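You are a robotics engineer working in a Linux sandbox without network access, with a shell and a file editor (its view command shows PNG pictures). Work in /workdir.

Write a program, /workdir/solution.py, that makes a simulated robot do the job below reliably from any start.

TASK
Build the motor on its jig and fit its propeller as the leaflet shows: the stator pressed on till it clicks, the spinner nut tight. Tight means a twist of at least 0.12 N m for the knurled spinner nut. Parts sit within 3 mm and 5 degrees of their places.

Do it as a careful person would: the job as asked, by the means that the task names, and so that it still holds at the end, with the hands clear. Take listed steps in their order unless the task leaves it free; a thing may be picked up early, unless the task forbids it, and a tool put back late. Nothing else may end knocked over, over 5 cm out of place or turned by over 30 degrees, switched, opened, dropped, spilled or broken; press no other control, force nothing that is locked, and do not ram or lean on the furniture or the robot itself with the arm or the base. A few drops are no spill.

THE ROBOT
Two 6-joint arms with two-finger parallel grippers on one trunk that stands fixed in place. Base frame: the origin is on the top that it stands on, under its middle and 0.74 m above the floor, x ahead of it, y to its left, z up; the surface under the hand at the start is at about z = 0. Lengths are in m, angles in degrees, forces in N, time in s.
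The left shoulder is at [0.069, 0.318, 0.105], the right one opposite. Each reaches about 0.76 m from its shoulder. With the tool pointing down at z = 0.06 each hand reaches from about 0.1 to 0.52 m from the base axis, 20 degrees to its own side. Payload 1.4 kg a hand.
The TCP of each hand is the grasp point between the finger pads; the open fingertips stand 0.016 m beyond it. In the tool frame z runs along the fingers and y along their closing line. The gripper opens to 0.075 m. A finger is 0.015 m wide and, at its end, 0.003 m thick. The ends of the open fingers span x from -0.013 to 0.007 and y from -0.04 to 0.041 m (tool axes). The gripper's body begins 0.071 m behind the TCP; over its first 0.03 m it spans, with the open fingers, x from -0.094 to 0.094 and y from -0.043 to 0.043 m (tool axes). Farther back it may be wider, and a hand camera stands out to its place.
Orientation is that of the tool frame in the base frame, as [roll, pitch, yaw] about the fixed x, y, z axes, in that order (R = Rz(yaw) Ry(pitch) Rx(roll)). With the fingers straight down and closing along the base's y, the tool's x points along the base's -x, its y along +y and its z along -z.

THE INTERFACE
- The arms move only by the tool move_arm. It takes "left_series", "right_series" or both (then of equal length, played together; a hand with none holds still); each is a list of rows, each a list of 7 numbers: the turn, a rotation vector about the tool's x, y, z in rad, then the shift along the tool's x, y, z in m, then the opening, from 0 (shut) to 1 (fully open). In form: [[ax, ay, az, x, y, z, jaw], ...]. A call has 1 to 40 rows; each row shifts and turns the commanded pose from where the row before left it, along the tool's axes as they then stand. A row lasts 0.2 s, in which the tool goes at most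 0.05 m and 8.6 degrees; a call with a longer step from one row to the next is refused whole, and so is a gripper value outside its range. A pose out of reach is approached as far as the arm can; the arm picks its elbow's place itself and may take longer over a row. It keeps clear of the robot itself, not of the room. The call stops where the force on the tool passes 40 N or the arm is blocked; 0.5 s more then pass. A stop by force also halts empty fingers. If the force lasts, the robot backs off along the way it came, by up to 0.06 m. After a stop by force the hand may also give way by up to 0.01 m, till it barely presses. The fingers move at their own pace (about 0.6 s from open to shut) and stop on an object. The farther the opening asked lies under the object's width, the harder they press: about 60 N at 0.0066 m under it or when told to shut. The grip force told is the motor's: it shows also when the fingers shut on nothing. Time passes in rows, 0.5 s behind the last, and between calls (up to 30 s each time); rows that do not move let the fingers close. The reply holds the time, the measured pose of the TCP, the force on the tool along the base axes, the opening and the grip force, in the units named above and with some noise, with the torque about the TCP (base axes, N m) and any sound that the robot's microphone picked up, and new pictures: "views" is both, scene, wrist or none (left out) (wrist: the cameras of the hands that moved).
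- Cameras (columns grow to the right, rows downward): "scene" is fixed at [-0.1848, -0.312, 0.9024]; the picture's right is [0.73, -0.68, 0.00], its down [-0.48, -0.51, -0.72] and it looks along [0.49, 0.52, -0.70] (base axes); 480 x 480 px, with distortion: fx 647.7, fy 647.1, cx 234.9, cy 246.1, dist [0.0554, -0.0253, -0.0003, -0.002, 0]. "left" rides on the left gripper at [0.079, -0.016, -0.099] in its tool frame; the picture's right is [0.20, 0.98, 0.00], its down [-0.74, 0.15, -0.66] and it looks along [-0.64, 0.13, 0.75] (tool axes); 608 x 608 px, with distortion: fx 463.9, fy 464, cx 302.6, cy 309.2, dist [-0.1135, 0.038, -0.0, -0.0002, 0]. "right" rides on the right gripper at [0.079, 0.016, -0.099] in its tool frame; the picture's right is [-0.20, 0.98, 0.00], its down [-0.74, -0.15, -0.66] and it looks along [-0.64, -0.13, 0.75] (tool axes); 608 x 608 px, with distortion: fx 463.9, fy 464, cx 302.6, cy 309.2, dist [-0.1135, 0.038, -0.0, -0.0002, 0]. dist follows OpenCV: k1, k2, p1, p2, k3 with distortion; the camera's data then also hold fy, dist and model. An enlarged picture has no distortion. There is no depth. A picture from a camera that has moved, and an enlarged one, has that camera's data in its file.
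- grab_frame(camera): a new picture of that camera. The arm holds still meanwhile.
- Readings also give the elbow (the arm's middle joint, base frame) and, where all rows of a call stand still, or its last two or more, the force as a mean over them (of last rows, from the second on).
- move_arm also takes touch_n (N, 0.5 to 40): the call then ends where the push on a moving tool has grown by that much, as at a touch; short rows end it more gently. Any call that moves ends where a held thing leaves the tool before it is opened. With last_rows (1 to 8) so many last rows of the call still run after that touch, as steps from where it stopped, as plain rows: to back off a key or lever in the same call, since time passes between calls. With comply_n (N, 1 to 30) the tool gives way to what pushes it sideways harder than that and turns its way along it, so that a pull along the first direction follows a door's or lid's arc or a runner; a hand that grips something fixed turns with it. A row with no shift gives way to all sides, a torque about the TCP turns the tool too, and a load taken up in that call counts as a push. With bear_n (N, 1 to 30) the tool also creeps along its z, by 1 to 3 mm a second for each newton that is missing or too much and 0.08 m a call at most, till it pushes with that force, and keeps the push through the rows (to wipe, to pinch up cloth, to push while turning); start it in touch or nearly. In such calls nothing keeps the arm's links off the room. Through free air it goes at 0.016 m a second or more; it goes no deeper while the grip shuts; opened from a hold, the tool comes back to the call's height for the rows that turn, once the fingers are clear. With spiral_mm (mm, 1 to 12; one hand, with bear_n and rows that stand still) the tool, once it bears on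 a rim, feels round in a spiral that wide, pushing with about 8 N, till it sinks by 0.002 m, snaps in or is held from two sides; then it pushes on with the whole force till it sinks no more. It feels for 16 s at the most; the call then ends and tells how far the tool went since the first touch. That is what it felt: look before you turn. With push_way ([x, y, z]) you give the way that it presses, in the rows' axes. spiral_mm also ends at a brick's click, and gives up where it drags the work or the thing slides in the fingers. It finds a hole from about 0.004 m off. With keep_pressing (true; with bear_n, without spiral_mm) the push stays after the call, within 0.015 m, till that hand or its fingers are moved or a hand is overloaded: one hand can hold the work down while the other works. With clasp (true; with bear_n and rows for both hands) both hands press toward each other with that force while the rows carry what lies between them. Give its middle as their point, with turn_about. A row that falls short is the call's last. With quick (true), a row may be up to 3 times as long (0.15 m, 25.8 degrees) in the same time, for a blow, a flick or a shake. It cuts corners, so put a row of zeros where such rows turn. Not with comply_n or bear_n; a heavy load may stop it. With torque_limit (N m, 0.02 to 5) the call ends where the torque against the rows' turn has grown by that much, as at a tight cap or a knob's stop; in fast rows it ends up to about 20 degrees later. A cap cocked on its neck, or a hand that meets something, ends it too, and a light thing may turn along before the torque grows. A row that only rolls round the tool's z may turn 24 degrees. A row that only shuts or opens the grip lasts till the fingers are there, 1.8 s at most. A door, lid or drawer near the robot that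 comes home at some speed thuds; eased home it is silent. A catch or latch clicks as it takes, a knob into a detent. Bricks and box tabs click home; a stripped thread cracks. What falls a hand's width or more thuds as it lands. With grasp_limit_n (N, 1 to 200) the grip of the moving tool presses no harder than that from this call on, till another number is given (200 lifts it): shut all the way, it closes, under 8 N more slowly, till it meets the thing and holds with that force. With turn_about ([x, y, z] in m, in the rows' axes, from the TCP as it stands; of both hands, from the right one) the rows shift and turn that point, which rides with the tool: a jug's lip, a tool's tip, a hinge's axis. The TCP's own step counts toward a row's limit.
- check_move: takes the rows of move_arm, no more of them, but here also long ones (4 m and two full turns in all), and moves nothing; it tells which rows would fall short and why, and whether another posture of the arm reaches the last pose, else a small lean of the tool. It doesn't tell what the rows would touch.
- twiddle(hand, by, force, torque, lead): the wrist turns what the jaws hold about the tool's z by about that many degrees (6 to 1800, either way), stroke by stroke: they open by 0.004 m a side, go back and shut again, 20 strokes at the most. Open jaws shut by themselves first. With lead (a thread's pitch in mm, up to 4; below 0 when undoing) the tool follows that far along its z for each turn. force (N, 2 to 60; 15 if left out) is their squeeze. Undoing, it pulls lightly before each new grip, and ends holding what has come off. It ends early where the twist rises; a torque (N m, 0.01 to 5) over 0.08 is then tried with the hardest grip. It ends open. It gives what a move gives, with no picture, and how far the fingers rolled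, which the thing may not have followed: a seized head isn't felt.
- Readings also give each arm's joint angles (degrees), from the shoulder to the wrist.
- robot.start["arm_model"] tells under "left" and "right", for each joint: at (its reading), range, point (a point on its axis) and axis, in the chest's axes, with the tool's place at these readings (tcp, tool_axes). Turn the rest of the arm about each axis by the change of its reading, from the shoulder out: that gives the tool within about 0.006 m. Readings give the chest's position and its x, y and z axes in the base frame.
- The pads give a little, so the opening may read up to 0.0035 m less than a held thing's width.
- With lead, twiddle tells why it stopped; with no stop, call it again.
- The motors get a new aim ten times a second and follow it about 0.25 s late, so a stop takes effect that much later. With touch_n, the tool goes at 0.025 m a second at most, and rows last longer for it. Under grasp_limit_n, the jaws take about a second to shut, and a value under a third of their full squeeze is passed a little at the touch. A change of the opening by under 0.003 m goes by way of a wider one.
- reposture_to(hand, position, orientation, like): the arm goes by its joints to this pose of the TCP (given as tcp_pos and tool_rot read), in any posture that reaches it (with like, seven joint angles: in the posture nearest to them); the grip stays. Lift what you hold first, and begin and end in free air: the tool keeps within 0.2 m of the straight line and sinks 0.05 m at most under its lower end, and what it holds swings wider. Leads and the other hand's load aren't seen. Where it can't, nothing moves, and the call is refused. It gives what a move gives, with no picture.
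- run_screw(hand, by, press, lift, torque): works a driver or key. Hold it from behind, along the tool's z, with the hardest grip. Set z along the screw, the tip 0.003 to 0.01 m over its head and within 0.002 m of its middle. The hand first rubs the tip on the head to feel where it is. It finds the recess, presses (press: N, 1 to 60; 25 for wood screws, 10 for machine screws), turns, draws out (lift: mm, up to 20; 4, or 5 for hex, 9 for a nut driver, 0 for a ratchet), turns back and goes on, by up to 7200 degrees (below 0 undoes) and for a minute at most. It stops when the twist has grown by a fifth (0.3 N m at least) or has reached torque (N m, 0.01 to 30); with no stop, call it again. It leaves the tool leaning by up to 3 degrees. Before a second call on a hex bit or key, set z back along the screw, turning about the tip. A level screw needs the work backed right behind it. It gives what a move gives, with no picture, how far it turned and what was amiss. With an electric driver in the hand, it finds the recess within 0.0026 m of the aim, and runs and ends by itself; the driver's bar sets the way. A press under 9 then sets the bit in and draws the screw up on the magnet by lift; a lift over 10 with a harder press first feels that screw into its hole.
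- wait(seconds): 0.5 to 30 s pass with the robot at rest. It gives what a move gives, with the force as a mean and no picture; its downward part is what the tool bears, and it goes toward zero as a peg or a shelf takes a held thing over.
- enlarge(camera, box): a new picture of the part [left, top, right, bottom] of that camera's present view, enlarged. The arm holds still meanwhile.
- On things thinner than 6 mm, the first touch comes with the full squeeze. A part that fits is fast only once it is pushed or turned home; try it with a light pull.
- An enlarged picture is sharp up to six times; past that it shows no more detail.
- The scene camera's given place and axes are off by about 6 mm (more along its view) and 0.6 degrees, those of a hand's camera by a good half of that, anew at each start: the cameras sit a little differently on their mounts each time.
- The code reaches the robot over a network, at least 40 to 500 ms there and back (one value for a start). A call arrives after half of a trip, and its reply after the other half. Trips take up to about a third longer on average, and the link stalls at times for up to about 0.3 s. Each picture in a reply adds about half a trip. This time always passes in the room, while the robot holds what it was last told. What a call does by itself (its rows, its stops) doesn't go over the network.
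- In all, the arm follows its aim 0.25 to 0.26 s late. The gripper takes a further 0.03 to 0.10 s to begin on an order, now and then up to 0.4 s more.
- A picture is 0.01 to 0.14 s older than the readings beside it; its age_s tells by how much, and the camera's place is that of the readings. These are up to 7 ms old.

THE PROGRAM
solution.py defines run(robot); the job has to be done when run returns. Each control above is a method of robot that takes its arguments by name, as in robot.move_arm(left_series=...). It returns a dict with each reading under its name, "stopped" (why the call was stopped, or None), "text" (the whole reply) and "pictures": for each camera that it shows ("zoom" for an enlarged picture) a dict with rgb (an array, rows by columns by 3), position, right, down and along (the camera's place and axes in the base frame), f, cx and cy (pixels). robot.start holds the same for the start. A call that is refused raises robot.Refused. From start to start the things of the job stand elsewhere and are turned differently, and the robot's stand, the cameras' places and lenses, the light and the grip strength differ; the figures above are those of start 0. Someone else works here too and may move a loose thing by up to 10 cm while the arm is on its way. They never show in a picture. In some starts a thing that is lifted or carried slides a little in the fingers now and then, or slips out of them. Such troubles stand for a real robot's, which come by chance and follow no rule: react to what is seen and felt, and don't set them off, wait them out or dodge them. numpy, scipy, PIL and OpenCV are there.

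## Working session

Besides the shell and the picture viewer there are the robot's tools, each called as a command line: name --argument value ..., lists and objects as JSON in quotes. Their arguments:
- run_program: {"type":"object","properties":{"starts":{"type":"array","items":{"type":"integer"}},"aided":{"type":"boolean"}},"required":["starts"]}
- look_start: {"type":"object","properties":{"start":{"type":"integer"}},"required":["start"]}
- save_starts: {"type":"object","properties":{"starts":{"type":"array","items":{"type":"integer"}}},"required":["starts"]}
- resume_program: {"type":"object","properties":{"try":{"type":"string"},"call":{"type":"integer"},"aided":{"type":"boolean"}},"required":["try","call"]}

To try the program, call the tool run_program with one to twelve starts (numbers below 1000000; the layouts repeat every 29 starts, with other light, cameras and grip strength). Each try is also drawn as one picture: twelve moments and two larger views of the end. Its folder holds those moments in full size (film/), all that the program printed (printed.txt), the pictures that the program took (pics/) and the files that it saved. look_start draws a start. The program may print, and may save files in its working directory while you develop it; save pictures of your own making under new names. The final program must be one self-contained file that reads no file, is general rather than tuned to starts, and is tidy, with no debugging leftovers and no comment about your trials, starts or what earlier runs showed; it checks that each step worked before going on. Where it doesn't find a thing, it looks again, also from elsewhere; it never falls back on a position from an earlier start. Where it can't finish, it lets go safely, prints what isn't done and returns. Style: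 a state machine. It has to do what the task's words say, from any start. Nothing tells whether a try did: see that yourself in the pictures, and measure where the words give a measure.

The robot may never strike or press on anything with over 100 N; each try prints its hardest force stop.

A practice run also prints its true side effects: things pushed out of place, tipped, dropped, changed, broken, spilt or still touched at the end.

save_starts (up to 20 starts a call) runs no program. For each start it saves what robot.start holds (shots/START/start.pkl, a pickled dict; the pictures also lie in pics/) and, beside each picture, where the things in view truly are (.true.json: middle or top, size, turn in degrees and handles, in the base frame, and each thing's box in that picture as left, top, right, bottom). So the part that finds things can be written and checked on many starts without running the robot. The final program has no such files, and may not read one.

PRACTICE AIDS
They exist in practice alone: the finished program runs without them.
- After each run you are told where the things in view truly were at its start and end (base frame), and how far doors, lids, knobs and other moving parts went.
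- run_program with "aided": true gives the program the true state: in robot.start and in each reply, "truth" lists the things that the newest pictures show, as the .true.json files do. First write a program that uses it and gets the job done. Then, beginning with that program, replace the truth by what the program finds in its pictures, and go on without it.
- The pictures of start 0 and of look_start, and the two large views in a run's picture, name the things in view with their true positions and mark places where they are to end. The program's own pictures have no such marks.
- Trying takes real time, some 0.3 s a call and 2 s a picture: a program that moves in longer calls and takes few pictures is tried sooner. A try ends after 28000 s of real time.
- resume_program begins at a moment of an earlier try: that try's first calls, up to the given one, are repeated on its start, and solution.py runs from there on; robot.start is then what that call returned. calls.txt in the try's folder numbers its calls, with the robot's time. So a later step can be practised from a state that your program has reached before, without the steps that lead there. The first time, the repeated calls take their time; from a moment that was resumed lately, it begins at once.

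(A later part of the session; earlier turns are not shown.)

```bash
cd /workdir; sed -n 1,340p src/g_job.py
```

```text
# ---------------------------------------------------------------- the job

TIGHTENING_TORQUE = 0.2
FREE_TURNING, MOST_TURNING = 950 * DEG, 2700 * DEG
MOST_SETBACKS = 6


class State(Enum):
    WAKE = auto()      # raise the hands and calibrate their cameras
    SCOUT = auto()     # find the jig and the leaflet
    GAUGE = auto()     # calibrate the arms on the jig
    SURVEY = auto()    # find all the parts
    FIND = auto()      # search until the next part has been sighted
    INSPECT = auto()   # look at it closely and choose a grasp
    GRASP = auto()
    RELAY = auto()     # set it down where the building arm can take it well
    FIT = auto()       # put it on the motor
    CHECK = auto()     # see that it is home
    BRACE = auto()     # hold the rotor with the other hand
    TIGHTEN = auto()   # one stroke of the nut
    ALIGN = auto()     # set the propeller as the leaflet shows it
    RECOVER = auto()   # free the hands after a setback
    FINISH = auto()
    DONE = auto()


class Job:
    """The state machine. Each state is the method of that name, and gives the next state."""

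    def __init__(self, robot):
        self.link = Link(robot)
        self.arms = [Arm(self.link, side) for side in ('left', 'right')]
        self.plan = Planner(self.arms)
        self.builder, self.helper = self.arms
        self.carrier, self.seen, self.axes, self.direct = None, None, None, False
        self.pictures, self.focus, self.views, self.relays = [], None, 0, 0
        self.setbacks, self.resume, self.given_up = 0, None, False
        self.blade_way, self.turned, self.brace_way, self.brace_force = None, 0.0, None, 12.0
        self.stops, self.clicked, self.tight, self.aligned = 0, False, False, False

    def run(self):
        state = State.WAKE
        while state is not State.DONE:
            try:
                state = getattr(self, state.name.lower())()
            except Trouble as trouble:
                state = self.setback(state, trouble)

    @property
    def bench(self):
        return self.plan.bench

    @property
    def step(self):
        """The part that is next, and its height when it is home."""
        return STEPS[min(len(self.plan.motor), len(STEPS) - 1)]

    # -- looking

    def go(self, arm, goal):
        self.plan.park(self.plan.other(arm))
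        self.plan.travel(arm, goal)

    def look_about(self, arm, kinds):
        view = arm.look()
        self.bench.digest(view, arm.screens(), kinds)
        self.pictures.append((arm, arm.read_pose(), view))
        view.maps.clear()
        jig = self.plan.jig if self.plan.jig is not None else getattr(self.bench.best(JIG), 'frame', None)
        if jig is not None:
            self.bench.find_leaflet(jig[:3, 3])
        if self.plan.motor:
            self.bench.forget(self.plan.jig[:3, 3], 0.02)

    def look_further(self, focus, radius, kinds):
        arm, tool = self.plan.next_view(focus, radius)
        arm.opening = FULL_OPENING
        self.go(arm, tool)
        self.look_about(arm, kinds)
        self.views += 1

    def wanted(self):
        return [kind for kind in PARTS if any(kind is part for part, _ in STEPS[len(self.plan.motor):])]

    def match(self, view, kind, guess, spread, screens, tilt=0.03):
        """The pose of a thing within spread of the guess, and how clearly it is there."""
        shape = kind.shape
        slack = (0.006, 0.006, min(spread, 0.012), tilt, tilt, 0.05 if shape.symmetry else 0.001)
        best = locate(view, shape, [guess], spread, slack, screens)
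        if best[1] < kind.clear + 0.25 and shape.symmetry:
            guesses = [guess @ upright(0, 0, 0, turn) for turn in wrap(shape.turns, shape.symmetry * DEG)]
            best = max(best, locate(view, shape, guesses, spread, slack, screens), key=lambda found: found[1])
        if best[1] < kind.clear + 0.25 and kind in RINGS:
            middle, flat = carry(guess, (0, 0, kind.height / 2)), upright(*guess[:3, 3])
            for tilted in (16 * DEG, 32 * DEG):
                guesses = [swung(flat, middle, level_way(way * DEG) * tilted) for way in range(0, 360, 30)]
                found = locate(view, shape, guesses, spread, (*slack[:3], 0.2, 0.2, 0.001), screens)
                best = max(best, found, key=lambda found: found[1])
        return best[:2]

    def sight(self, arm, kind, guess, spread, screens=(), tilt=0.03):
        """Measure a thing from an enlarged picture, looking wider if it is not clear at once."""
        for reach in (spread, max(2.5 * spread, 0.012)):
            view = arm.look_at(carry(guess, (0, 0, kind.height / 2)), np.hypot(kind.radius, kind.height / 2) + reach + 0.002)
            frame, support = self.match(view, kind, guess, reach, [*arm.screens(), *screens], tilt)
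            if support > kind.clear:
                return frame
        raise Trouble(f'the {kind.name} is not to be seen where it should be')

    def sight_blades(self, arm, guess, screens=()):
        """The propeller's pose, from a picture that takes in its blades."""
        view, shape = arm.look(), PROPELLER.outline
        guesses = [guess @ upright(0, 0, 0, turn) for turn in wrap(shape.turns, np.pi)]
        frame, support, _ = locate(view, shape, guesses, 0.005, (0.004, 0.004, 0.002, 0.03, 0.03, 0.05), [*arm.screens(), *screens])
        if support < 0.25:
            raise Trouble("the propeller's blades are not to be seen")
        return frame

    def motor_screens(self, without=None):
        """What the jig and the parts on it hide."""
        parts = [(kind.cover, self.plan.jig @ frame) for kind, frame in self.plan.motor if kind is not without]
        return parts if without is FOOT else parts + [(JIG.cover, self.plan.jig)]

    def sight_motor(self, arm, spread, screens=()):
        """Measure the jig; gives its frame, moved over to the stud if the bell is on."""
        plan, parts = self.plan, dict(self.plan.motor)
        try:
            plan.jig = self.sight(arm, SEAT if parts else JIG, plan.jig, spread, [*self.motor_screens(FOOT), *screens], 0.02)
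        except Trouble:
            if BELL not in parts:
                raise
            bell = self.sight(arm, BELL, plan.jig @ parts[BELL], spread, [*self.motor_screens(BELL), *screens])
            plan.jig = shifted(plan.jig, bell[:3, 3] - (plan.jig @ parts[BELL])[:3, 3])
        if BELL not in parts:
            return plan.jig
        guess = plan.jig @ parts[BELL]
        view = arm.look_at(carry(guess, (0, 0, 0.03)), 0.042)
        bell, support = self.match(view, BELL, guess, 0.002, [*arm.screens(), *self.motor_screens(BELL), *screens])
        if support < BELL.clear:
            return plan.jig
        self.remember(BELL, bell)
        return pose(carry(bell, (0, 0, BELL.height)) - plan.jig[:3, 2] * NUT.mouth, plan.jig[:3, :3])

    def remember(self, kind, frame):
        self.plan.motor = [(part, inverse(self.plan.jig) @ frame if part is kind else old) for part, old in self.plan.motor]

    def sight_held(self, arm, screens=()):
        if not arm.grips(arm.held):
            raise Trouble(f'the {arm.held.name} is no longer between the fingers')
        kind, frame = arm.held, arm.tool @ arm.hold
        for spread in (0.002, 0.008):
            view = arm.look_at(carry(frame, (0, 0, kind.height / 2)), np.hypot(kind.radius, kind.height / 2) + spread + 0.002)
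            found, support = self.match(view, kind, frame, spread, [*arm.screens(), *screens])
            if support > kind.clear or support > 0.6 * kind.clear and np.linalg.norm(found[:3, 3] - frame[:3, 3]) < 0.002:
                frame = found if support > kind.clear else frame
                arm.hold = inverse(arm.tool) @ frame
                return frame
        raise Trouble(f'the {kind.name} is not to be seen between the fingers')

    def compare(self, spread=0.003):
        """The frame of the motor's axis, and the held part's pose in it."""
        arm = self.builder
        part = self.sight_held(arm, self.motor_screens())
        axis = self.sight_motor(arm, spread, [(arm.held.cover, part)])
        return axis, inverse(axis) @ part

    # -- getting to know the bench

    def wake(self):
        scene = View(self.link.robot.start['pictures']['scene'])
        self.bench.digest(scene, [], [JIG], farthest=1.5)
        self.pictures = [(None, None, scene)]
        self.focus = self.bench.best(JIG).place if self.bench.best(JIG) else scene.on_plane(scene.centre, 0.0)
        for arm in self.arms:
            polar = to_polar(arm.base, arm.tool)
            high = arm.raised(polar[0], roll=polar[5])
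            if arm.tool[2, 3] < 0.2:
                arm.move(from_polar(arm.base, polar + (0, -0.03, 0.05, -10 * DEG, 0, 0)), high)
            arm.move(high)
        for arm in self.arms:
            self.plan.park(arm)
            for turn in (-25, -45, 0):
                if arm.calibrate_camera():
                    break
                self.go(arm, arm.raised(turn * DEG * arm.outward, 20 * DEG))
            else:
                raise Trouble(f'the {arm.side} camera does not show its fingertips clearly')
        self.bench.searched[:] = 0
        return State.SCOUT

    def scout(self):
        jig = self.bench.best(JIG)
        if jig and self.views >= 2 and (self.bench.leaflet or self.views >= 10):
            self.plan.jig = jig.frame
            self.builder, self.helper = sorted(self.arms, key=lambda arm: apart(arm.base, jig.place))
            return State.GAUGE
        if self.views >= 24:
            self.views = 0
            raise Trouble('the jig is not to be found')
        self.look_further(jig.place + (0.12, 0, 0) if jig else self.focus, 0.25, [JIG])
        return State.SCOUT

    def gauge(self):
        plan, looks = self.plan, []
        for arm, distance, turn in ((self.helper, 0.34, 80), (self.helper, 0.34, -80), (self.builder, 0.34, 80),
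                                    (self.builder, 0.3, -80), (self.builder, 0.2, 0)):
            turn += (0, 40, -40)[self.setbacks % 3]
            self.go(arm, plan.viewpoint(arm, carry(plan.jig, (0, 0, 0.02)), distance, turn * DEG))
            self.bench.sightings = []
            self.look_about(arm, [JIG])
            if self.bench.best(JIG):
                seen = self.sight(arm, JIG, self.bench.best(JIG).frame, 0.005, tilt=0.08)
                looks.append((arm, arm.read_pose(), inverse(arm.tool) @ seen))
                plan.jig = calibrate_arms(self.arms, looks, seen)
        if len(looks) < 4 or not self.bench.best(JIG):
            self.resume, self.views = State.SCOUT, 0
            raise Trouble('the jig is not to be seen from all sides')
        plan.jig = self.builder.tool @ looks[-1][2]
        leaflet, plan.bench = self.bench.leaflet, Bench(doubt=0.003)
        self.bench.leaflet = leaflet
        for arm, read, view in self.pictures:
            if arm:
                view.frame = arm.corrected(read) @ arm.mount
            self.bench.digest(view, [(gripper(round(FULL_OPENING / MM)), arm.corrected(read))] if arm else [], PARTS if arm else [])
        self.bench.find_leaflet(plan.jig[:3, 3])
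        self.focus, self.views, self.setbacks = plan.jig[:3, 3], 0, 0
        return State.SURVEY

    def survey(self):
        sure = [seen.kind for seen in self.bench.sightings if seen.merit > 0.5]
        if all(kind in sure for kind in PARTS) or self.views >= 12:
            self.views = 0
            return State.FIND
        self.look_further(self.focus, 0.35, PARTS)
        return State.SURVEY

    # -- fetching a part

    def find(self):
        kind, _ = self.step
        self.seen = self.bench.best(kind)
        if self.seen and self.seen.merit > 0.48 - 0.025 * self.views:
            return State.INSPECT
        if self.views >= 30:
            self.given_up = True
            raise Trouble(f'the {kind.name} is not to be found')
        if self.views % 10 == 9:
            self.bench.mistakes, self.plan.visited = [], []
            self.bench.search_anew(self.focus)
        self.look_further(self.focus, 0.15 + 0.02 * self.views, self.wanted())
        return State.FIND

    def choose_grasp(self, kind, frame, arms):
        """Straight to the jig if the building arm can; else the best grasp of any, to set the part down first."""
        options = []
        if self.builder in arms and tilt_of(frame) < 12 * DEG:
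            options.append((*self.plan.grasp(self.builder, kind, frame, True), self.builder, True))
        for arm in arms:
            cost, axes = self.plan.grasp(arm, kind, frame, False)
            options.append((cost + 2 + 3 * self.relays, axes, arm, False))
        self.axes, self.carrier, self.direct = cheapest(options, f'way to grasp the {kind.name}')

    def inspect(self):
        kind, expected = self.seen.kind, self.seen
        self.focus = expected.place
        try:
            self.choose_grasp(kind, expected.frame, self.arms)
        except Trouble:
            self.carrier = min(self.arms, key=lambda arm: apart(arm.base, expected.place))
        arm, turn = self.carrier, (0, 60, -60)[self.setbacks % 3] * DEG
        arm.opening = FULL_OPENING
        self.go(arm, self.plan.viewpoint(arm, expected.place + UP * kind.height / 2, 0.3 if kind is PROPELLER else 0.23, turn))
        self.bench.sightings = [seen for seen in self.bench.sightings if seen is not expected]
        self.look_about(arm, self.wanted())
        near = [seen.frame for seen in self.bench.sightings if seen.kind is kind and apart(seen.place, expected.place) < 0.035]
        try:
            frame = self.sight(arm, kind, near[0] if near else expected.frame, 0.01)
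            if kind is PROPELLER:
                frame = upright(*frame[:3, 3], heading(self.sight_blades(arm, frame)))
        except Trouble:
            self.bench.forget(expected.place, 0.02)
            self.bench.mistakes.append(Sighting(kind, expected.frame, min(expected.merit, 0.55)))
            self.bench.search_anew(expected.place)
            self.views += 1
            return State.FIND
        if kind is PROPELLER and self.blade_way is None:
            self.blade_way = np.round((heading(frame) - heading(self.plan.jig)) / (np.pi / 2)) * np.pi / 2
        self.seen = Sighting(kind, frame, 1.0)
        self.bench.forget(self.seen.place, 0.015)
        self.bench.note(self.seen)
        self.choose_grasp(kind, frame, [arm])
        return State.GRASP

    def close_on(self, arm, kind, frame, axes, screens=()):
        """Lower the open fingers round a thing that they are just over, and shut them; gives its pose."""
        aim = arm.aim
        for _ in range(3):
            sink = 0.6 * kind.radius * np.sin(tilt_of(frame)) if tilt_of(frame) > 12 * DEG else 0.0
            goal = tipped(carry(frame, (0, 0, kind.tips)) + UP * (0.003 * abs(axes[2, 0]) - sink), axes)
            if arm.tool[2, 3] > goal[2, 3] + 0.004:
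                arm.move(shifted(goal, UP * 0.002), stride=0.008)
            arm.lower_to(goal[:3, 3], 0.3 * kind.leeway + 0.3 * MM)
            before, frame = frame, self.sight(arm, kind, frame, 0.003, screens, 0.02)
            miss = arm.tool[:3, 3] - goal[:3, 3] + before[:3, 3] - frame[:3, 3]
            if np.hypot(miss[0], miss[1]) < 0.003 and abs(miss[2]) < 0.6 * kind.leeway + 0.3 * MM:
                break
        if arm.aim is not aim:
            arm.ease()
        arm.set_jaws(0)
        if not arm.grips(kind):
            raise Trouble(f'the fingers did not close on the {kind.name}')
        return frame

    def come_over(self, arm, kind, frame, axes, screens=()):
        """Bring the open fingers to just over where they will grip; gives the thing's pose."""
        arm.opening = min(kind.width + 0.02, FULL_OPENING)
        hover = self.plan.aloft(arm, tipped(carry(frame, (0, 0, kind.tips)), axes), frame[2, 3] + kind.height + 0.016)
        self.plan.travel(arm, hover)
        frame = self.sight(arm, kind, frame, 0.008, screens)
        arm.settle(tipped(frame[:3, 3] + UP * (max(kind.tips, min(kind.height, 0.02)) + 0.007), axes), 0.02)
        return self.sight(arm, kind, frame, 0.003, screens)

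    def grasp(self):
        arm, kind = self.carrier, self.seen.kind
        frame = self.come_over(arm, kind, self.seen.frame, self.axes)
        for last in (False, False, True):
            frame = self.close_on(arm, kind, frame, self.axes)
            hold = inverse(arm.tool) @ frame
            hold[1, 3] = 0
            frame = arm.tool @ hold
            if last or tilt_of(frame) > 12 * DEG or abs(carry(inverse(hold), (0, 0, FINGERTIP))[2] - kind.tips) < kind.leeway:
                break
            arm.set_jaws(kind.width + 0.02)
        arm.held, arm.hold = kind, hold
        self.bench.forget(frame[:3, 3], 0.02)
        arm.move(shifted(arm.tool, UP * 0.018), stride=0.005)
        self.sight_held(arm)
        self.views = 0
```

```bash
cd /workdir; sed -n 340,700p src/g_job.py; cat xg.py; cat t32.py
```

```text
        self.views = 0
        return State.FIT if self.direct else State.RELAY

    def let_go(self, arm, rise):
        spare = 0.007 if arm.held in (BEARING, SPACER) else 0.016
        arm.relax()
        arm.set_jaws(arm.reading('grip_width') + spare)
        arm.held = None
        arm.move(self.plan.aloft(arm, arm.tool, arm.lowest(arm.tool) + rise), stride=0.015)

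    def relay(self):
        arm = self.carrier
        kind, goal = arm.held, None
        for _ in range(3):
            before, goal = goal, self.plan.resting_place(arm, self.builder)
            if before is not None and apart(before[:3, 3], goal[:3, 3]) < 0.03:
                break
            self.go(arm, self.plan.aloft(arm, goal, CRUISE))
            view = arm.look()
            self.bench.map_ground(view, view.in_plain_sight([*arm.screens(), (kind.cover, self.sight_held(arm))], 24))
        arm.settle(shifted(goal, UP * 0.014), 0.015)
        for depth in (0.002, 0.006, 0.010, 0.014, 0.018):
            arm.follow((shifted(goal, -UP * depth), 0.002))
            if arm.tool[2, 3] - arm.aim[2, 3] > 0.004:
                break
        frame = arm.tool @ arm.hold
        self.let_go(arm, kind.height + 0.01)
        self.seen = Sighting(kind, upright(*frame[:2, 3], 0, heading(frame)), 1.0)
        self.bench.note(self.seen)
        self.relays += 1
        if self.relays > 4:
            raise Trouble(f'the {kind.name} cannot be taken so that it can be fitted')
        return State.INSPECT

    # -- putting it on

    def fit(self):
        arm, (kind, rest) = self.builder, self.step
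        cost, yaw = self.plan.fitting(arm, kind, arm.hold, self.plan.obstacles(arm, spare=self.plan.jig[:3, 3]))
        if not np.isfinite(cost):
            return State.RELAY
        self.go(arm, holding(arm.hold, carry(self.plan.jig, (0, 0, kind.mouth + 0.014)), yaw))
        axis, _ = self.compare(0.006)
        if not self.held_well(arm):
            return State.RELAY
        if kind is STATOR:
            self.hook_on(axis, yaw)
        else:
            self.tap_in(axis, yaw)
        if kind is NUT:
            self.start_thread()
        elif kind not in (BEARING, SPACER):
            self.push_home(rest)
        self.let_go(arm, 0.025 if kind is not BELL else 0.045)
        return State.CHECK

    @staticmethod
    def held_well(arm):
        """Whether the part has stayed about where it was gripped."""
        kind, tips = arm.held, carry(inverse(arm.hold), (0, 0, FINGERTIP))
        skew = np.arccos(np.clip(-arm.hold[2, 2], -1, 1))
        lowest = kind.catch + 0.2 * MM if kind in (BEARING, SPACER) else kind.tips - kind.leeway - 0.004
        return skew < kind.lean + 8 * DEG and np.hypot(tips[0], tips[1]) < 0.007 and lowest < tips[2] < kind.tips + 0.006

    def tap_in(self, axis, yaw):
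        """Set the part on the mouth again and again, correcting by sight, till it slips in."""
        arm, kind = self.builder, self.builder.held
        force = 0.012 if kind is BELL else 0.005 if kind in (BEARING, SPACER, NUT) else 0.007

        def goal(height):
            point = carry(axis, (0, 0, kind.mouth + height))
            tool = holding(arm.hold, point, yaw, axis[:3, 2])
            twist = wrap(heading(axis) - heading(tool @ arm.hold), np.pi / 2) if kind is FOOT else 0.0
            return swung(tool, point, UP * twist)

        arm.settle(goal(0.008))
        miss = goal(0.003)[:3, 3] - arm.tool[:3, 3]
        arm.tap(miss, 0.006, 0.006 - miss[2])
        axis, part = self.compare()
        press = force + arm.tool[2, 3] - arm.aim[2, 3]
        lift, drop, gain = 0.006, 0.006 + part[2, 3] - kind.mouth + force, 0.8
        for _ in range(12):
            twist = -wrap(heading(part), np.pi / 2) if kind is FOOT else 0.0
            arm.tap(-gain * axis[:3, :2] @ part[:2, 3], lift, drop, 0.7 * twist)
            axis, part = self.compare()
            if 1.2 * MM < kind.mouth - part[2, 3] < kind.catch:
                arm.push(-UP * 0.003)
                axis, part = self.compare()
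            depth, aside = kind.mouth - part[2, 3], np.hypot(*part[:2, 3])
            if aside < 0.7 * MM and depth > -0.002 if kind is NUT else depth > kind.catch and aside < 0.003:
                return
            lift, gain = force + 0.008, 0.7
            drop = lift + np.clip(press - (arm.tool[2, 3] - arm.aim[2, 3]) - depth, -0.004, 0.004)
        raise Trouble(f'the {kind.name} does not slip on')

    def hook_on(self, axis, yaw):
        """Bring the stator in tilted, hook the low side of its bore on the tube, and swing it level."""
        arm, tilt = self.builder, 9 * DEG
        for attempt in range(6):
            low = level_way(arm.azimuth(axis[:3, 3]) + (np.pi, np.pi / 2)[attempt % 2])
            hinge = np.cross(UP, low)

            def goal(height, aside):
                point = carry(axis, (0, 0, STATOR.mouth)) + UP * height + low * aside
                return swung(holding(arm.hold, point, yaw, axis[:3, 2]), point, hinge * tilt)

            arm.move(goal(0.011, 0.011))
            arm.move(goal(0.008, 0.010))
            axis, _ = self.compare()
            arm.push(goal(0.004, 0.007)[:3, 3] - arm.tool[:3, 3], stride=0.001)
            for _ in range(3):
                if arm.tool[2, 3] > goal(0.005, 0.007)[2, 3]:
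                    arm.push(UP * (goal(0.004, 0.007)[2, 3] - arm.tool[2, 3]))
            axis, _ = self.compare()
            arm.push(goal(0, 0.003)[:3, 3] - arm.tool[:3, 3], -0.010 * low - 0.003 * UP, stride=0.001)
            middle = (arm.aim @ arm.hold)[:3, 3]
            arm.follow((shifted(swung(arm.aim, middle, -hinge * tilt), 0.002 * (low - UP)), 0.0006))
            axis, part = self.compare()
            if STATOR.mouth - part[2, 3] > STATOR.catch and np.hypot(*part[:2, 3]) < 0.002:
                arm.follow((pose((*arm.tool[:2, 3], arm.aim[2, 3]), arm.aim[:3, :3]), 0.002))
                return
            arm.relax()
            arm.push(UP * 0.014, stride=0.003)
        raise Trouble('the stator does not slip on')

    def push_home(self, rest):
        """Push the part down till it is home; the stator must also click."""
        arm, kind = self.builder, self.builder.held
        self.link.heard.discard('snap')
        left = (inverse(self.plan.jig) @ arm.tool @ arm.hold)[2, 3] - rest
        for force in (9, 14, 20, 26) if kind is STATOR else (4, 7, 10, 14):
            arm.push(-UP * (left + force * MM - (arm.tool[2, 3] - arm.aim[2, 3])))
            left = self.compare()[1][2, 3] - rest
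            self.clicked |= kind is STATOR and 'snap' in self.link.heard
            if left < 1.5 * MM and (kind is not STATOR or self.clicked):
                return
            arm.push(*(0.003 * level_way(way * DEG) for way in (0, 120, 180, 240, 300, 0, 60, 180)), stride=0.002)
        raise Trouble(f'the {kind.name} does not go home')

    def start_thread(self):
        """Give the nut its first turn, and try it with a light pull."""
        arm = self.builder
        lean = -np.arcsin(arm.tool[2, 0])
        _, last = self.plan.stroke(arm, lean, self.plan.obstacles(arm, spare=self.plan.jig[:3, 3]))
        angle = np.clip((facing(arm.tool) - last + 0.5) % (2 * np.pi) - 0.5, 30 * DEG, 200 * DEG)
        self.twist_nut((arm.tool @ arm.hold)[:3, 3], angle)
        arm.push(UP * 0.005)
        _, part = self.compare()
        if part[2, 3] > NUT.mouth + 0.002 or np.hypot(*part[:2, 3]) > 0.0015:
            self.resume = State.FIT
            raise Trouble('the nut has not caught the thread')
        arm.push(-UP * 0.005)
        self.turned = angle

    def in_place(self, part):
        """Whether the step's part is home at that pose on the motor; the nut only has to stand on its thread."""
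        kind, rest = self.step
        high = part[2, 3] - (kind.mouth if kind is NUT else rest)
        return high < (0.004 if kind is PROPELLER else 0.0025) and np.hypot(*part[:2, 3]) < 0.003 and tilt_of(part) < 6 * DEG

    def check(self):
        arm, (kind, rest) = self.builder, self.step
        arm.opening = FULL_OPENING
        for turn in (0, 70):
            self.go(arm, self.plan.viewpoint(arm, carry(self.plan.jig, (0, 0, rest)), 0.2, turn * DEG))
            axis = self.sight_motor(arm, 0.005)
            view = arm.look_at(carry(axis, (0, 0, (rest + kind.mouth + kind.height) / 2)), kind.radius + 0.018)
            screens, start = [*arm.screens(), *self.motor_screens()], axis
            if kind is PROPELLER:
                start = axis @ upright(0, 0, 0, heading(inverse(axis) @ self.sight_blades(arm, shifted(axis, UP * rest))))
            fits = [self.match(view, kind, start @ upright(0, 0, height), 0.002, screens)
                    for height in np.arange(rest, kind.mouth + 0.003, 0.005)]
            frame, support = max(fits, key=lambda found: found[1] + 0.15 * self.in_place(inverse(axis) @ found[0]))
            if support > 0.8 * kind.clear:
                break
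        else:
            self.focus = axis[:3, 3]
            self.bench.search_anew(self.focus)
            return State.FIND
        if not self.in_place(inverse(axis) @ frame):
            self.seen, self.resume = Sighting(kind, frame, 1.0), State.GRASP
            self.choose_grasp(kind, frame, [arm])
            raise Trouble(f'the {kind.name} does not sit in its place')
        self.plan.motor.append((kind, inverse(self.plan.jig) @ frame))
        self.bench.sightings = [seen for seen in self.bench.sightings if seen.kind in self.wanted()]
        self.bench.mistakes, self.plan.visited, self.pictures = [], [], []
        self.focus, self.views, self.setbacks, self.relays = axis[:3, 3], 0, 0, 0
        return State.BRACE if kind is NUT else State.FIND

    # -- the nut

    def twist_nut(self, middle, angle, pace=7 * DEG, **options):
        """Turn the gripped nut clockwise, pressing lightly; gives whether the torque limit ended the turn."""
        arm = self.builder
        start = shifted(arm.tool, -UP * 0.008)
        arm.follow((start, 0.003))
        turns = np.linspace(0, -angle, int(abs(angle) / pace) + 2)[1:]
        stopped = arm.follow(*((swung(start, middle, UP * turn), 0.02) for turn in turns), **options)
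        arm.relax()
        return stopped

    def turn_nut(self, angle, **options):
        """Grip the nut, turn it clockwise by up to that angle, and let go; gives how far it went and whether it was stopped."""
        arm, screens = self.builder, self.motor_screens(NUT)
        lean, first, last = self.plan.best_stroke(arm)
        angle = min(angle, first - last)
        first = (first + last + angle) / 2
        axes, frame = fingers_down(first, lean), self.plan.jig @ dict(self.plan.motor)[NUT]
        if np.linalg.norm(arm.tool[:3, 3] - carry(frame, (0, 0, 0.022))) < 0.015:
            now = first + wrap(facing(arm.tool) - arm.azimuth(frame[:3, 3])) - wrap(first - arm.azimuth(frame[:3, 3]))
            yaws = np.linspace(now, first, int(abs(first - now) / (7 * DEG)) + 2)
            arm.move(*(tipped(carry(frame, (0, 0, NUT.tips + 0.003)), fingers_down(yaw, lean)) for yaw in yaws))
        else:
            frame = self.come_over(arm, NUT, frame, axes, screens)
        frame = self.close_on(arm, NUT, frame, axes, screens)
        self.remember(NUT, frame)
        before = facing(arm.tool)
        stopped = self.twist_nut(frame[:3, 3] - arm.tool[:3, 1] * (inverse(arm.tool) @ frame)[1, 3], angle, **options)
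        arm.set_jaws(NUT.width + 0.02)
        return wrap(before - facing(arm.tool) - angle) + angle, stopped

    def blades(self):
        """Look down on the propeller; gives how it is turned on the jig."""
        arm, plan = self.builder, self.plan
        arm.move(plan.aloft(arm, arm.tool, 0.125), stride=0.02)
        plan.travel(arm, plan.viewpoint(arm, carry(plan.jig, (0, 0, 0.08)), 0.22))
        frame = self.sight_blades(arm, plan.jig @ upright(0, 0, dict(STEPS)[PROPELLER]), self.motor_screens(PROPELLER))
        self.remember(PROPELLER, frame)
        return heading(inverse(plan.jig) @ frame)

    def brace(self):
        arm, plan = self.helper, self.plan
        arm.opening = 0.0
        plan.park(arm)
        self.blades()
        way, axes = plan.bracing(arm, self.builder)
        if plan.blade_over(way):
            self.turned += self.turn_nut(150 * DEG)[0]
            if self.turned > MOST_TURNING:
                raise Trouble('the propeller does not turn out of the way')
            return State.BRACE
        jig, motor = plan.jig, plan.motor

        def goal(away):
            return tipped(carry(plan.jig, (0, 0, 0.054)) - way * (BELL.radius + away), axes)

        try:
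            self.go(arm, shifted(goal(0.04), UP * 0.015))
            self.sight_motor(arm, 0.015)
            arm.settle(goal(0.012), 0.01)
            self.sight_motor(arm, 0.004)
            arm.settle(goal(0.005), 0.003)
            self.brace_way = way
            arm.play([np.zeros(6)] * 12, bear_n=self.brace_force, push_way=(way @ arm.tool[:3, :3]).tolist(), keep_pressing=True)
            miss = arm.tool[:3, 3] - goal(0)[:3, 3]
        finally:
            plan.jig, plan.motor = jig, motor
        if abs(miss @ way) > 0.008 or np.linalg.norm(miss) > 0.012:
            raise Trouble('the fingertips do not rest on the bell')
        return State.TIGHTEN

    def release_brace(self):
        if self.brace_way is not None:
            arm, way, self.brace_way = self.helper, self.brace_way, None
            arm.move(shifted(arm.tool, -way * 0.05 + UP * 0.015), stride=0.01)

    def tighten(self):
        pace = 7 * DEG if self.turned < FREE_TURNING else 2.5 * DEG
        angle, stopped = self.turn_nut(200 * DEG, pace=pace, torque_limit=TIGHTENING_TORQUE)
        self.turned += angle
        self.stops = self.stops + 1 if stopped else 0
        if self.stops >= 2 and angle < 12 * DEG:
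            self.tight, self.setbacks = True, 0
            return State.ALIGN
        if self.turned > MOST_TURNING or self.stops > 6:
            self.turned, self.stops, self.brace_force = MOST_TURNING - 600 * DEG, 0, min(self.brace_force + 5, 25)
            raise Trouble('the nut does not come tight')
        return State.TIGHTEN

    def align(self):
        """The tight nut turns the rotor along; it is only ever turned clockwise."""
        self.release_brace()
        self.plan.park(self.helper)
        for _ in range(6):
            miss = (self.blades() - self.blade_way + 3 * DEG) % np.pi - 3 * DEG
            if miss < 3 * DEG:
                self.aligned = True
                return State.FINISH
            self.turn_nut(miss, pace=(5 if miss > 30 * DEG else 2) * DEG)
        raise Trouble('the propeller does not turn to its place')

    # -- setbacks and the end

    def setback(self, state, trouble):
        print(f'{state.name}: {trouble}')
        self.setbacks += 1
        self.given_up |= self.setbacks > MOST_SETBACKS
        if state is State.FINISH:
            return State.FINISH if self.setbacks < MOST_SETBACKS + 3 else self.report()
        if self.resume is None:
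            self.resume = {State.INSPECT: State.FIND, State.GRASP: State.FIND, State.RELAY: State.FIND,
                           State.FIT: State.CHECK, State.TIGHTEN: State.BRACE}.get(state, state)
        return State.FINISH if self.given_up else State.RECOVER

    def recover(self):
        """Back the hands off. A part still in the hand is set down and taken anew."""
        self.release_brace()
        for arm in self.arms:
            if arm.held and arm.grips(arm.held):
                arm.relax()
                arm.move(self.plan.aloft(arm, arm.tool, arm.lowest(arm.tool) + 0.03), stride=0.004)
                self.carrier, self.resume = arm, State.FIT if self.resume is State.FIT else State.RELAY
            elif not arm.parked:
                if arm.held:
                    self.focus = arm.tool[:3, 3]
                    self.bench.search_anew(self.focus)
                self.let_go(arm, 0.03)
        state, self.resume = self.resume, None
        return state

    def finish(self):
        self.release_brace()
        for arm in self.arms:
            if arm.held and arm.grips(arm.held) and self.setbacks < MOST_SETBACKS + 2:
                self.carrier, self.relays = arm, 0
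                self.relay()
            elif arm.reading('grip_width') < FULL_OPENING - 0.02 and not arm.parked and arm is not self.helper or arm.held:
                self.let_go(arm, 0.03)
        for arm in self.arms:
            self.plan.park(arm)
        return self.report()

    def report(self):
        undone = [f'fit the {kind.name}' for kind, _ in STEPS[len(self.plan.motor):]]
        undone += [] if self.tight else ['tighten the nut']
        undone += [] if self.aligned else ['set the propeller square']
        print('Not done: ' + ', '.join(undone) if undone else 'The motor is built and its nut is tight.')
        return State.DONE


def run(robot):
    Job(robot).run()


# ================================================================ development wrappers
import pickle, time, os, traceback
np.set_printoptions(precision=2, suppress=True, linewidth=200)
_out=open('out.txt','w'); _n=[0]; J=[None]
def now(): return J[0].link.state['t'] if J[0] else 0
def say(*a): print(f'{now():6.1f}',*a,file=_out,flush=True)
def mm(v): return np.round(np.asarray(v)*1e3,1)
def ax(F): return np.round(F[:2,2]/DEG,1)
def snap(tag,view,items=(),screens=(),**extra):
    _n[0]+=1; im=np.clip(view.rgb*1.3,0,255).astype(np.uint8)
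    for k,(shape,frame) in enumerate(items):
        for p in Trace(view,shape,frame,screens).pixels: cv2.circle(im,tuple(int(round(c*16)) for c in p),14,[(255,0,255),(0,255,0)][k%2],-1,cv2.LINE_AA,4)
    cv2.putText(im,f'{_n[0]} {tag}',(5,18),0,0.6,(255,255,255),2)
    cv2.imwrite(f's{_n[0]:03d}.jpg',im[...,::-1]); return _n[0]
def wrap_method(cls,name,after=None,before=None):
    f=getattr(cls,name)
    def g(self,*a,**k):
        if before: before(self,*a,**k)
        r=f(self,*a,**k)
        if after: after(self,r,*a,**k)
        return r
    setattr(cls,name,g)
for s_ in State:
    if s_ is not State.DONE: wrap_method(Job,s_.name.lower(),before=lambda self,s_=s_:say('==',s_.name,self.step[0].name))
wrap_method(Job,'setback',before=lambda self,state,t:say('!! TROUBLE',state.name,t))
def _match(self,r,view,kind,guess,spread,screens,tilt=0):
    n=snap(f'{kind.name} {r[1]:.2f}',view,[(kind.shape,r[0])],screens)
    say(f'   #{n}',kind.name,mm(r[0][:3,3]),'tilt',ax(r[0]),'yaw',round(heading(r[0])/DEG,1),'sup',round(r[1],2),'moved',mm(r[0][:3,3]-guess[:3,3]))
    if r[1]<kind.clear+.1: pickle.dump(dict(rgb=view.rgb,focal=view.focal,centre=view.centre,dist=view.dist,frame=view.frame,guess=guess,found=r[0],kind=kind.name,tools=[(a.tool,a.reading('grip_width')) for a in self.arms],jig=self.plan.jig,motor=[(k.name,f) for k,f in self.plan.motor]),open(f's{n:03d}.pkl','wb'))
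wrap_method(Job,'match',_match)
def _cmp(self,r,*a):
    arm=self.builder; D=r[1]; say('REL',arm.held.name,mm(D[:3,3]),ax(D),'yaw',round(wrap(heading(D),np.pi/2)/DEG,1),'hold',mm(arm.hold[:3,3]),ax(arm.hold),'lag',mm(arm.tool[:3,3]-arm.aim[:3,3]),'F',arm.reading('contact_force'))
wrap_method(Job,'compare',_cmp)
def _about(self,r,arm,kinds):
    v=self.pictures[-1][2]; n=snap('about',v,[(s.kind.outline,s.frame) for s in self.bench.sightings],arm.screens())
    say(f'   #{n} about',arm.side,np.round(arm.reading('joint angles')),'leaflet',bool(self.bench.leaflet),' '.join(f"{s.kind.name.split()[-1][:4]}{np.round(s.place[:2]*1e3).astype(int)}{s.merit:.2f}" for s in self.bench.sightings if s.merit>.35))
wrap_method(Job,'look_about',_about)
def _blades(self,r,arm,guess,screens=()):
    say('   blades',mm(r[:3,3]),ax(r),round(heading(r)/DEG,1))
wrap_method(Job,'sight_blades',_blades)
wrap_method(Job,'choose_grasp',lambda self,r,kind,frame,arms:say('   grasp by',self.carrier.side,'direct',self.direct,'roll',round(wrap(facing(self.axes)-self.carrier.azimuth(frame[:3,3]))/DEG),'lean',round(-np.arcsin(self.axes[2,0])/DEG),'strip',self.bench.strip_way(frame[:3,3]) if kind in RINGS else ''))
wrap_method(Job,'close_on',lambda self,r,arm,kind,*a:say('   closed',mm((inverse(arm.tool)@r)[:3,3]),'w',mm(arm.reading('grip_width')),arm.reading('finger_force')))
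wrap_method(Job,'turn_nut',lambda self,r,*a,**k:say('   nut turned',round(r[0]/DEG,1),r[1],'total',round(self.turned/DEG)))
wrap_method(Job,'gauge',lambda self,r:say('   offsets',*[np.r_[a.offsets[0]/DEG,a.offsets[1:3]/MM,a.offsets[3:]/DEG] for a in self.arms],mm(self.plan.jig[:3,3]),ax(self.plan.jig)))
def _route(self,r,arm,goal):
    ends=[arm.tool,*r,goal]; P=[p for a,b in zip(ends,ends[1:]) for p in arm.way(a,b,.03)]; O=self.obstacles(arm)
    say('   route',arm.side,len(r),'stops to',mm(goal[:3,3]),'crowd',round(max(self.crowding(arm,p,O) for p in P),2),'slack',round(min(arm.slack(p) for p in P),1))
wrap_method(Planner,'route',_route)
def _call(self,r,control,**k):
    if control=='move_arm':
        t=' | '.join(l for l in r['text'].split('\n') if not l.startswith(('left_','right_','chest','t:')))[:400]
        side='left' if 'left_series' in k else 'right'; F=np.array(r[side+'_contact_force'])
        if t.strip() and 'joints allow' not in t or r['stopped'] or len(k)>1 or np.linalg.norm(F)>16: say('   reply',side,t,'F',F,'T',r[side+'_wrist_torque'],'roll',r[side+'_joint angles'][-1])
wrap_method(Link,'call',_call)
def run(robot):
    J[0]=job=Job(robot)
    try: job.run()
    except Exception: say(traceback.format_exc()); print(traceback.format_exc())
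    say('END cpu',round(time.process_time()))
PROBE=1
def truth(self):
    T={t['name'].split()[-1]:t for t in self.link.call('grab_frame',camera=self.helper.side).get('truth',[])}
    g=lambda k:(T[k].get('yaw'),T[k].get('centre')[2]) if k in T else None
    return f"nut {g('nut')} bell {g('bell')} washer {g('washer')} prop {g('propeller')}"
def _tighten(self):
    self.brace_force=16
    say('   TRUTH',truth(self))
    for lim in (0.06,0.1,0.15,0.2,0.26,0.33,0.42,0.55):
        for k in range(12 if lim<.07 else 3):
            a,st=self.turn_nut(200*DEG if lim<.16 else 80*DEG,pace=(7 if self.turned<FREE_TURNING else 2.5)*DEG,torque_limit=lim); self.turned+=a
            say('   PROBE',lim,round(a/DEG,1),st,truth(self),self.link.heard)
            if st and (a<12*DEG or lim>.07): break
        if 'crack' in self.link.heard or not st: break
        if lim==0.2:
            for ul in (0.05,0.1,0.15,0.2):
                arm=self.builder; arm.set_jaws(0); b=facing(arm.tool); fr=self.plan.jig@dict(self.plan.motor)[NUT]
                s2=self.twist_nut(fr[:3,3]-arm.tool[:3,1]*(inverse(arm.tool)@fr)[1,3],-14*DEG,pace=1*DEG,torque_limit=ul)
                say('   PROBE UNDO',ul,s2,round(wrap(facing(arm.tool)-b)/DEG,1),truth(self))
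                if not s2: break
            arm.set_jaws(0.042)
    self.tight=True
    return State.ALIGN
if PROBE: Job.tighten=_tighten
exec(open('dv.py').read())
import re
class FakeArm(Arm):
    def __init__(s,side):
        s.side,s.outward=side,1 if side=='left' else -1; s.base=np.array([0.06,0.3*s.outward,0.105]); s.opening=FULL_OPENING; s.offsets=np.zeros(6)
        s.mount=pose((0.079,-0.016*s.outward,-0.099),Rotation.from_matrix(np.array([[0.2*s.outward,0.98,0],[-0.74,0.15*s.outward,-0.66],[-0.64,0.13*s.outward,0.75]]).T).as_matrix())
        s.held=s.hold=None; s.parked=True; s._tool=s.raised(20*DEG*s.outward)
        s.lens=View(dict(rgb=np.zeros((608,608,3),np.uint8),f=464,cx=303,cy=309,dist=[-.1135,.038,0,0,0]),s.mount)
    tool=property(lambda s:s._tool)
if __name__=='__main__':
    R=FakeArm('right'); R.opening=0.034
    for r in pickle.load(open('runs/025_start5/mast.pkl','rb')):
        m=re.search(r'\(row (\d+): the arm would meet the robot',r['text'])
        def gaps(p):
            sh,el,gr=R.limbs(p); return [round(MAST.gap(g).min()*1e3) for g in R.hand(p)+gr]
        if m:
            k=int(m.group(1))-1; print('hit',mm(r['poses'][k][:3,3]),gaps(r['poses'][k]),'last ok',gaps(r['poses'][k-1]))
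        elif 'every' in r['text']: print('ok',mm(r['poses'][-1][:3,3]),gaps(r['poses'][-1]), np.min([gaps(p) for p in r['poses']],axis=0))
```

```bash
cd /workdir; cat dv.py; cat t13.py | head -40; ls; ls runs | tail -30
```

```text
import pickle, sys, time, json, glob
from PIL import Image
for f in sorted(glob.glob('/workdir/src/[a-f]_*.py')): exec(open(f).read())
np.set_printoptions(precision=2, suppress=True, linewidth=200)
def mm(v): return np.round(np.asarray(v)*1e3,1)
def ax(F): return np.round(F[:2,2]/DEG,1)
def sheet(ims,out,cols,scale=1.0):
    ims=[Image.fromarray(i).resize((int(608*scale),int(608*scale*i.shape[0]/i.shape[1])),Image.LANCZOS) for i in ims]
    w=ims[0].width; h=max(i.height for i in ims); M=Image.new('RGB',(w*cols,h*((len(ims)+cols-1)//cols)))
    for k,i in enumerate(ims): M.paste(i,((k%cols)*w,(k//cols)*h))
    M.save(out)
def draw(view,items,screens=(),text='',gain=1.0):
    im=np.clip(view.rgb*gain,0,255).astype(np.uint8)
    for k,(shape,frame) in enumerate(items):
        for p in Trace(view,shape,frame,screens).pixels: cv2.circle(im,tuple(int(round(c*16)) for c in p),14,[(255,0,255),(0,255,0),(0,200,255),(255,255,0)][k%4],-1,cv2.LINE_AA,4)
    cv2.putText(im,text,(5,18),0,0.6,(255,255,255),2); return im
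def snapview(f):
    d=pickle.load(open(f,'rb'))
    return View(dict(rgb=d['rgb'],f=d['focal'][0],fy=d['focal'][1],cx=d['centre'][0]+.5,cy=d['centre'][1]+.5,dist=d['dist']),d['frame']),d
def picview(f,frame=None):
    j=json.load(open(f.replace('.png','.json'))); j['rgb']=np.array(Image.open(f).convert('RGB')); return View(j,frame)
KINDS={k.name:k for k in (JIG,SEAT)+PARTS}
import json,glob,numpy as np
def things(s):
    T={}
    for f in glob.glob(f'shots/{s}/pics/*.true.json'):
        for t in json.load(open(f))['things']: T[(t['name'],tuple(t['centre'][:2]))]=t
    return list(T.values())
if __name__=='__main__':
  B=np.array([[.06,.3],[.06,-.3]])
  for s in range(20):
    T=things(s); out=[]
    P=[t for t in T if 'propeller' in t['name']]
    if P:
        a=np.radians(P[0]['yaw']+90); R=np.array([[np.cos(a),-np.sin(a)],[np.sin(a),np.cos(a)]]); jig=np.array(P[0]['centre'][:2])+R@[-.06,.27]
        out.append(f"jig({jig[0]:.2f},{jig[1]:.2f}) a{np.degrees(a):.0f} "+'/'.join(f'{d*100:.0f}' for d in np.linalg.norm(B-jig,axis=1)))
    for n in('foot','bearing','stator','bell','propeller','washer','nut','leaflet'):
        for t in T:
            if n in t['name']:
                c=np.array(t['centre'][:2]); out.append(f"{n[:4]}"+(f"({c[0]:.2f},{c[1]:.2f})" if n in('foot','stator','bell','nut','leaflet') else ' ')+'/'.join(f'{d*100:.0f}' for d in np.linalg.norm(B-c,axis=1))+(f"t{t['tilt']}" if t['tilt'] and n!='leaflet' else ''))
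    print(s,' '.join(out))
__pycache__
dev.py
dv.py
e1.py
e10.py
e11.py
e12.py
e13.py
e14.py
e15.py
e16.py
e17.py
e2.py
e3.py
e4.py
e5.py
e6.py
e7.py
e8.py
e9.py
ed.py
kin_test.py
mk.sh
mont.py
old
pics
runs
shots
solution.py
src
start0
t1.py
t10.py
t11.py
t12.py
t13.py
t14.py
t15.py
t16.py
t17.py
t18.py
t19.py
t2.py
t20.py
t21.py
t22.py
t23.py
t24.py
t25.py
t26.py
t27.py
t28.py
t3.py
t30.py
t31.py
t32.py
t33.py
t4.py
t5.py
t6.py
t7.py
t8.py
t9.py
v
xd.py
xe.py
xg.py
xl.py
xlib.py
018_start0
018_start29
018_start58
019_start0
019_start29
019_start58
019_start87
020_start1
020_start13
021_start0
021_start10
021_start14
021_start15
021_start19
021_start2
021_start3
021_start4
021_start8
022_start0
023_start1
023_start13
023_start14
023_start4
023_start5
023_start8
024_start1
024_start15
024_start17
024_start4
025_start5
```

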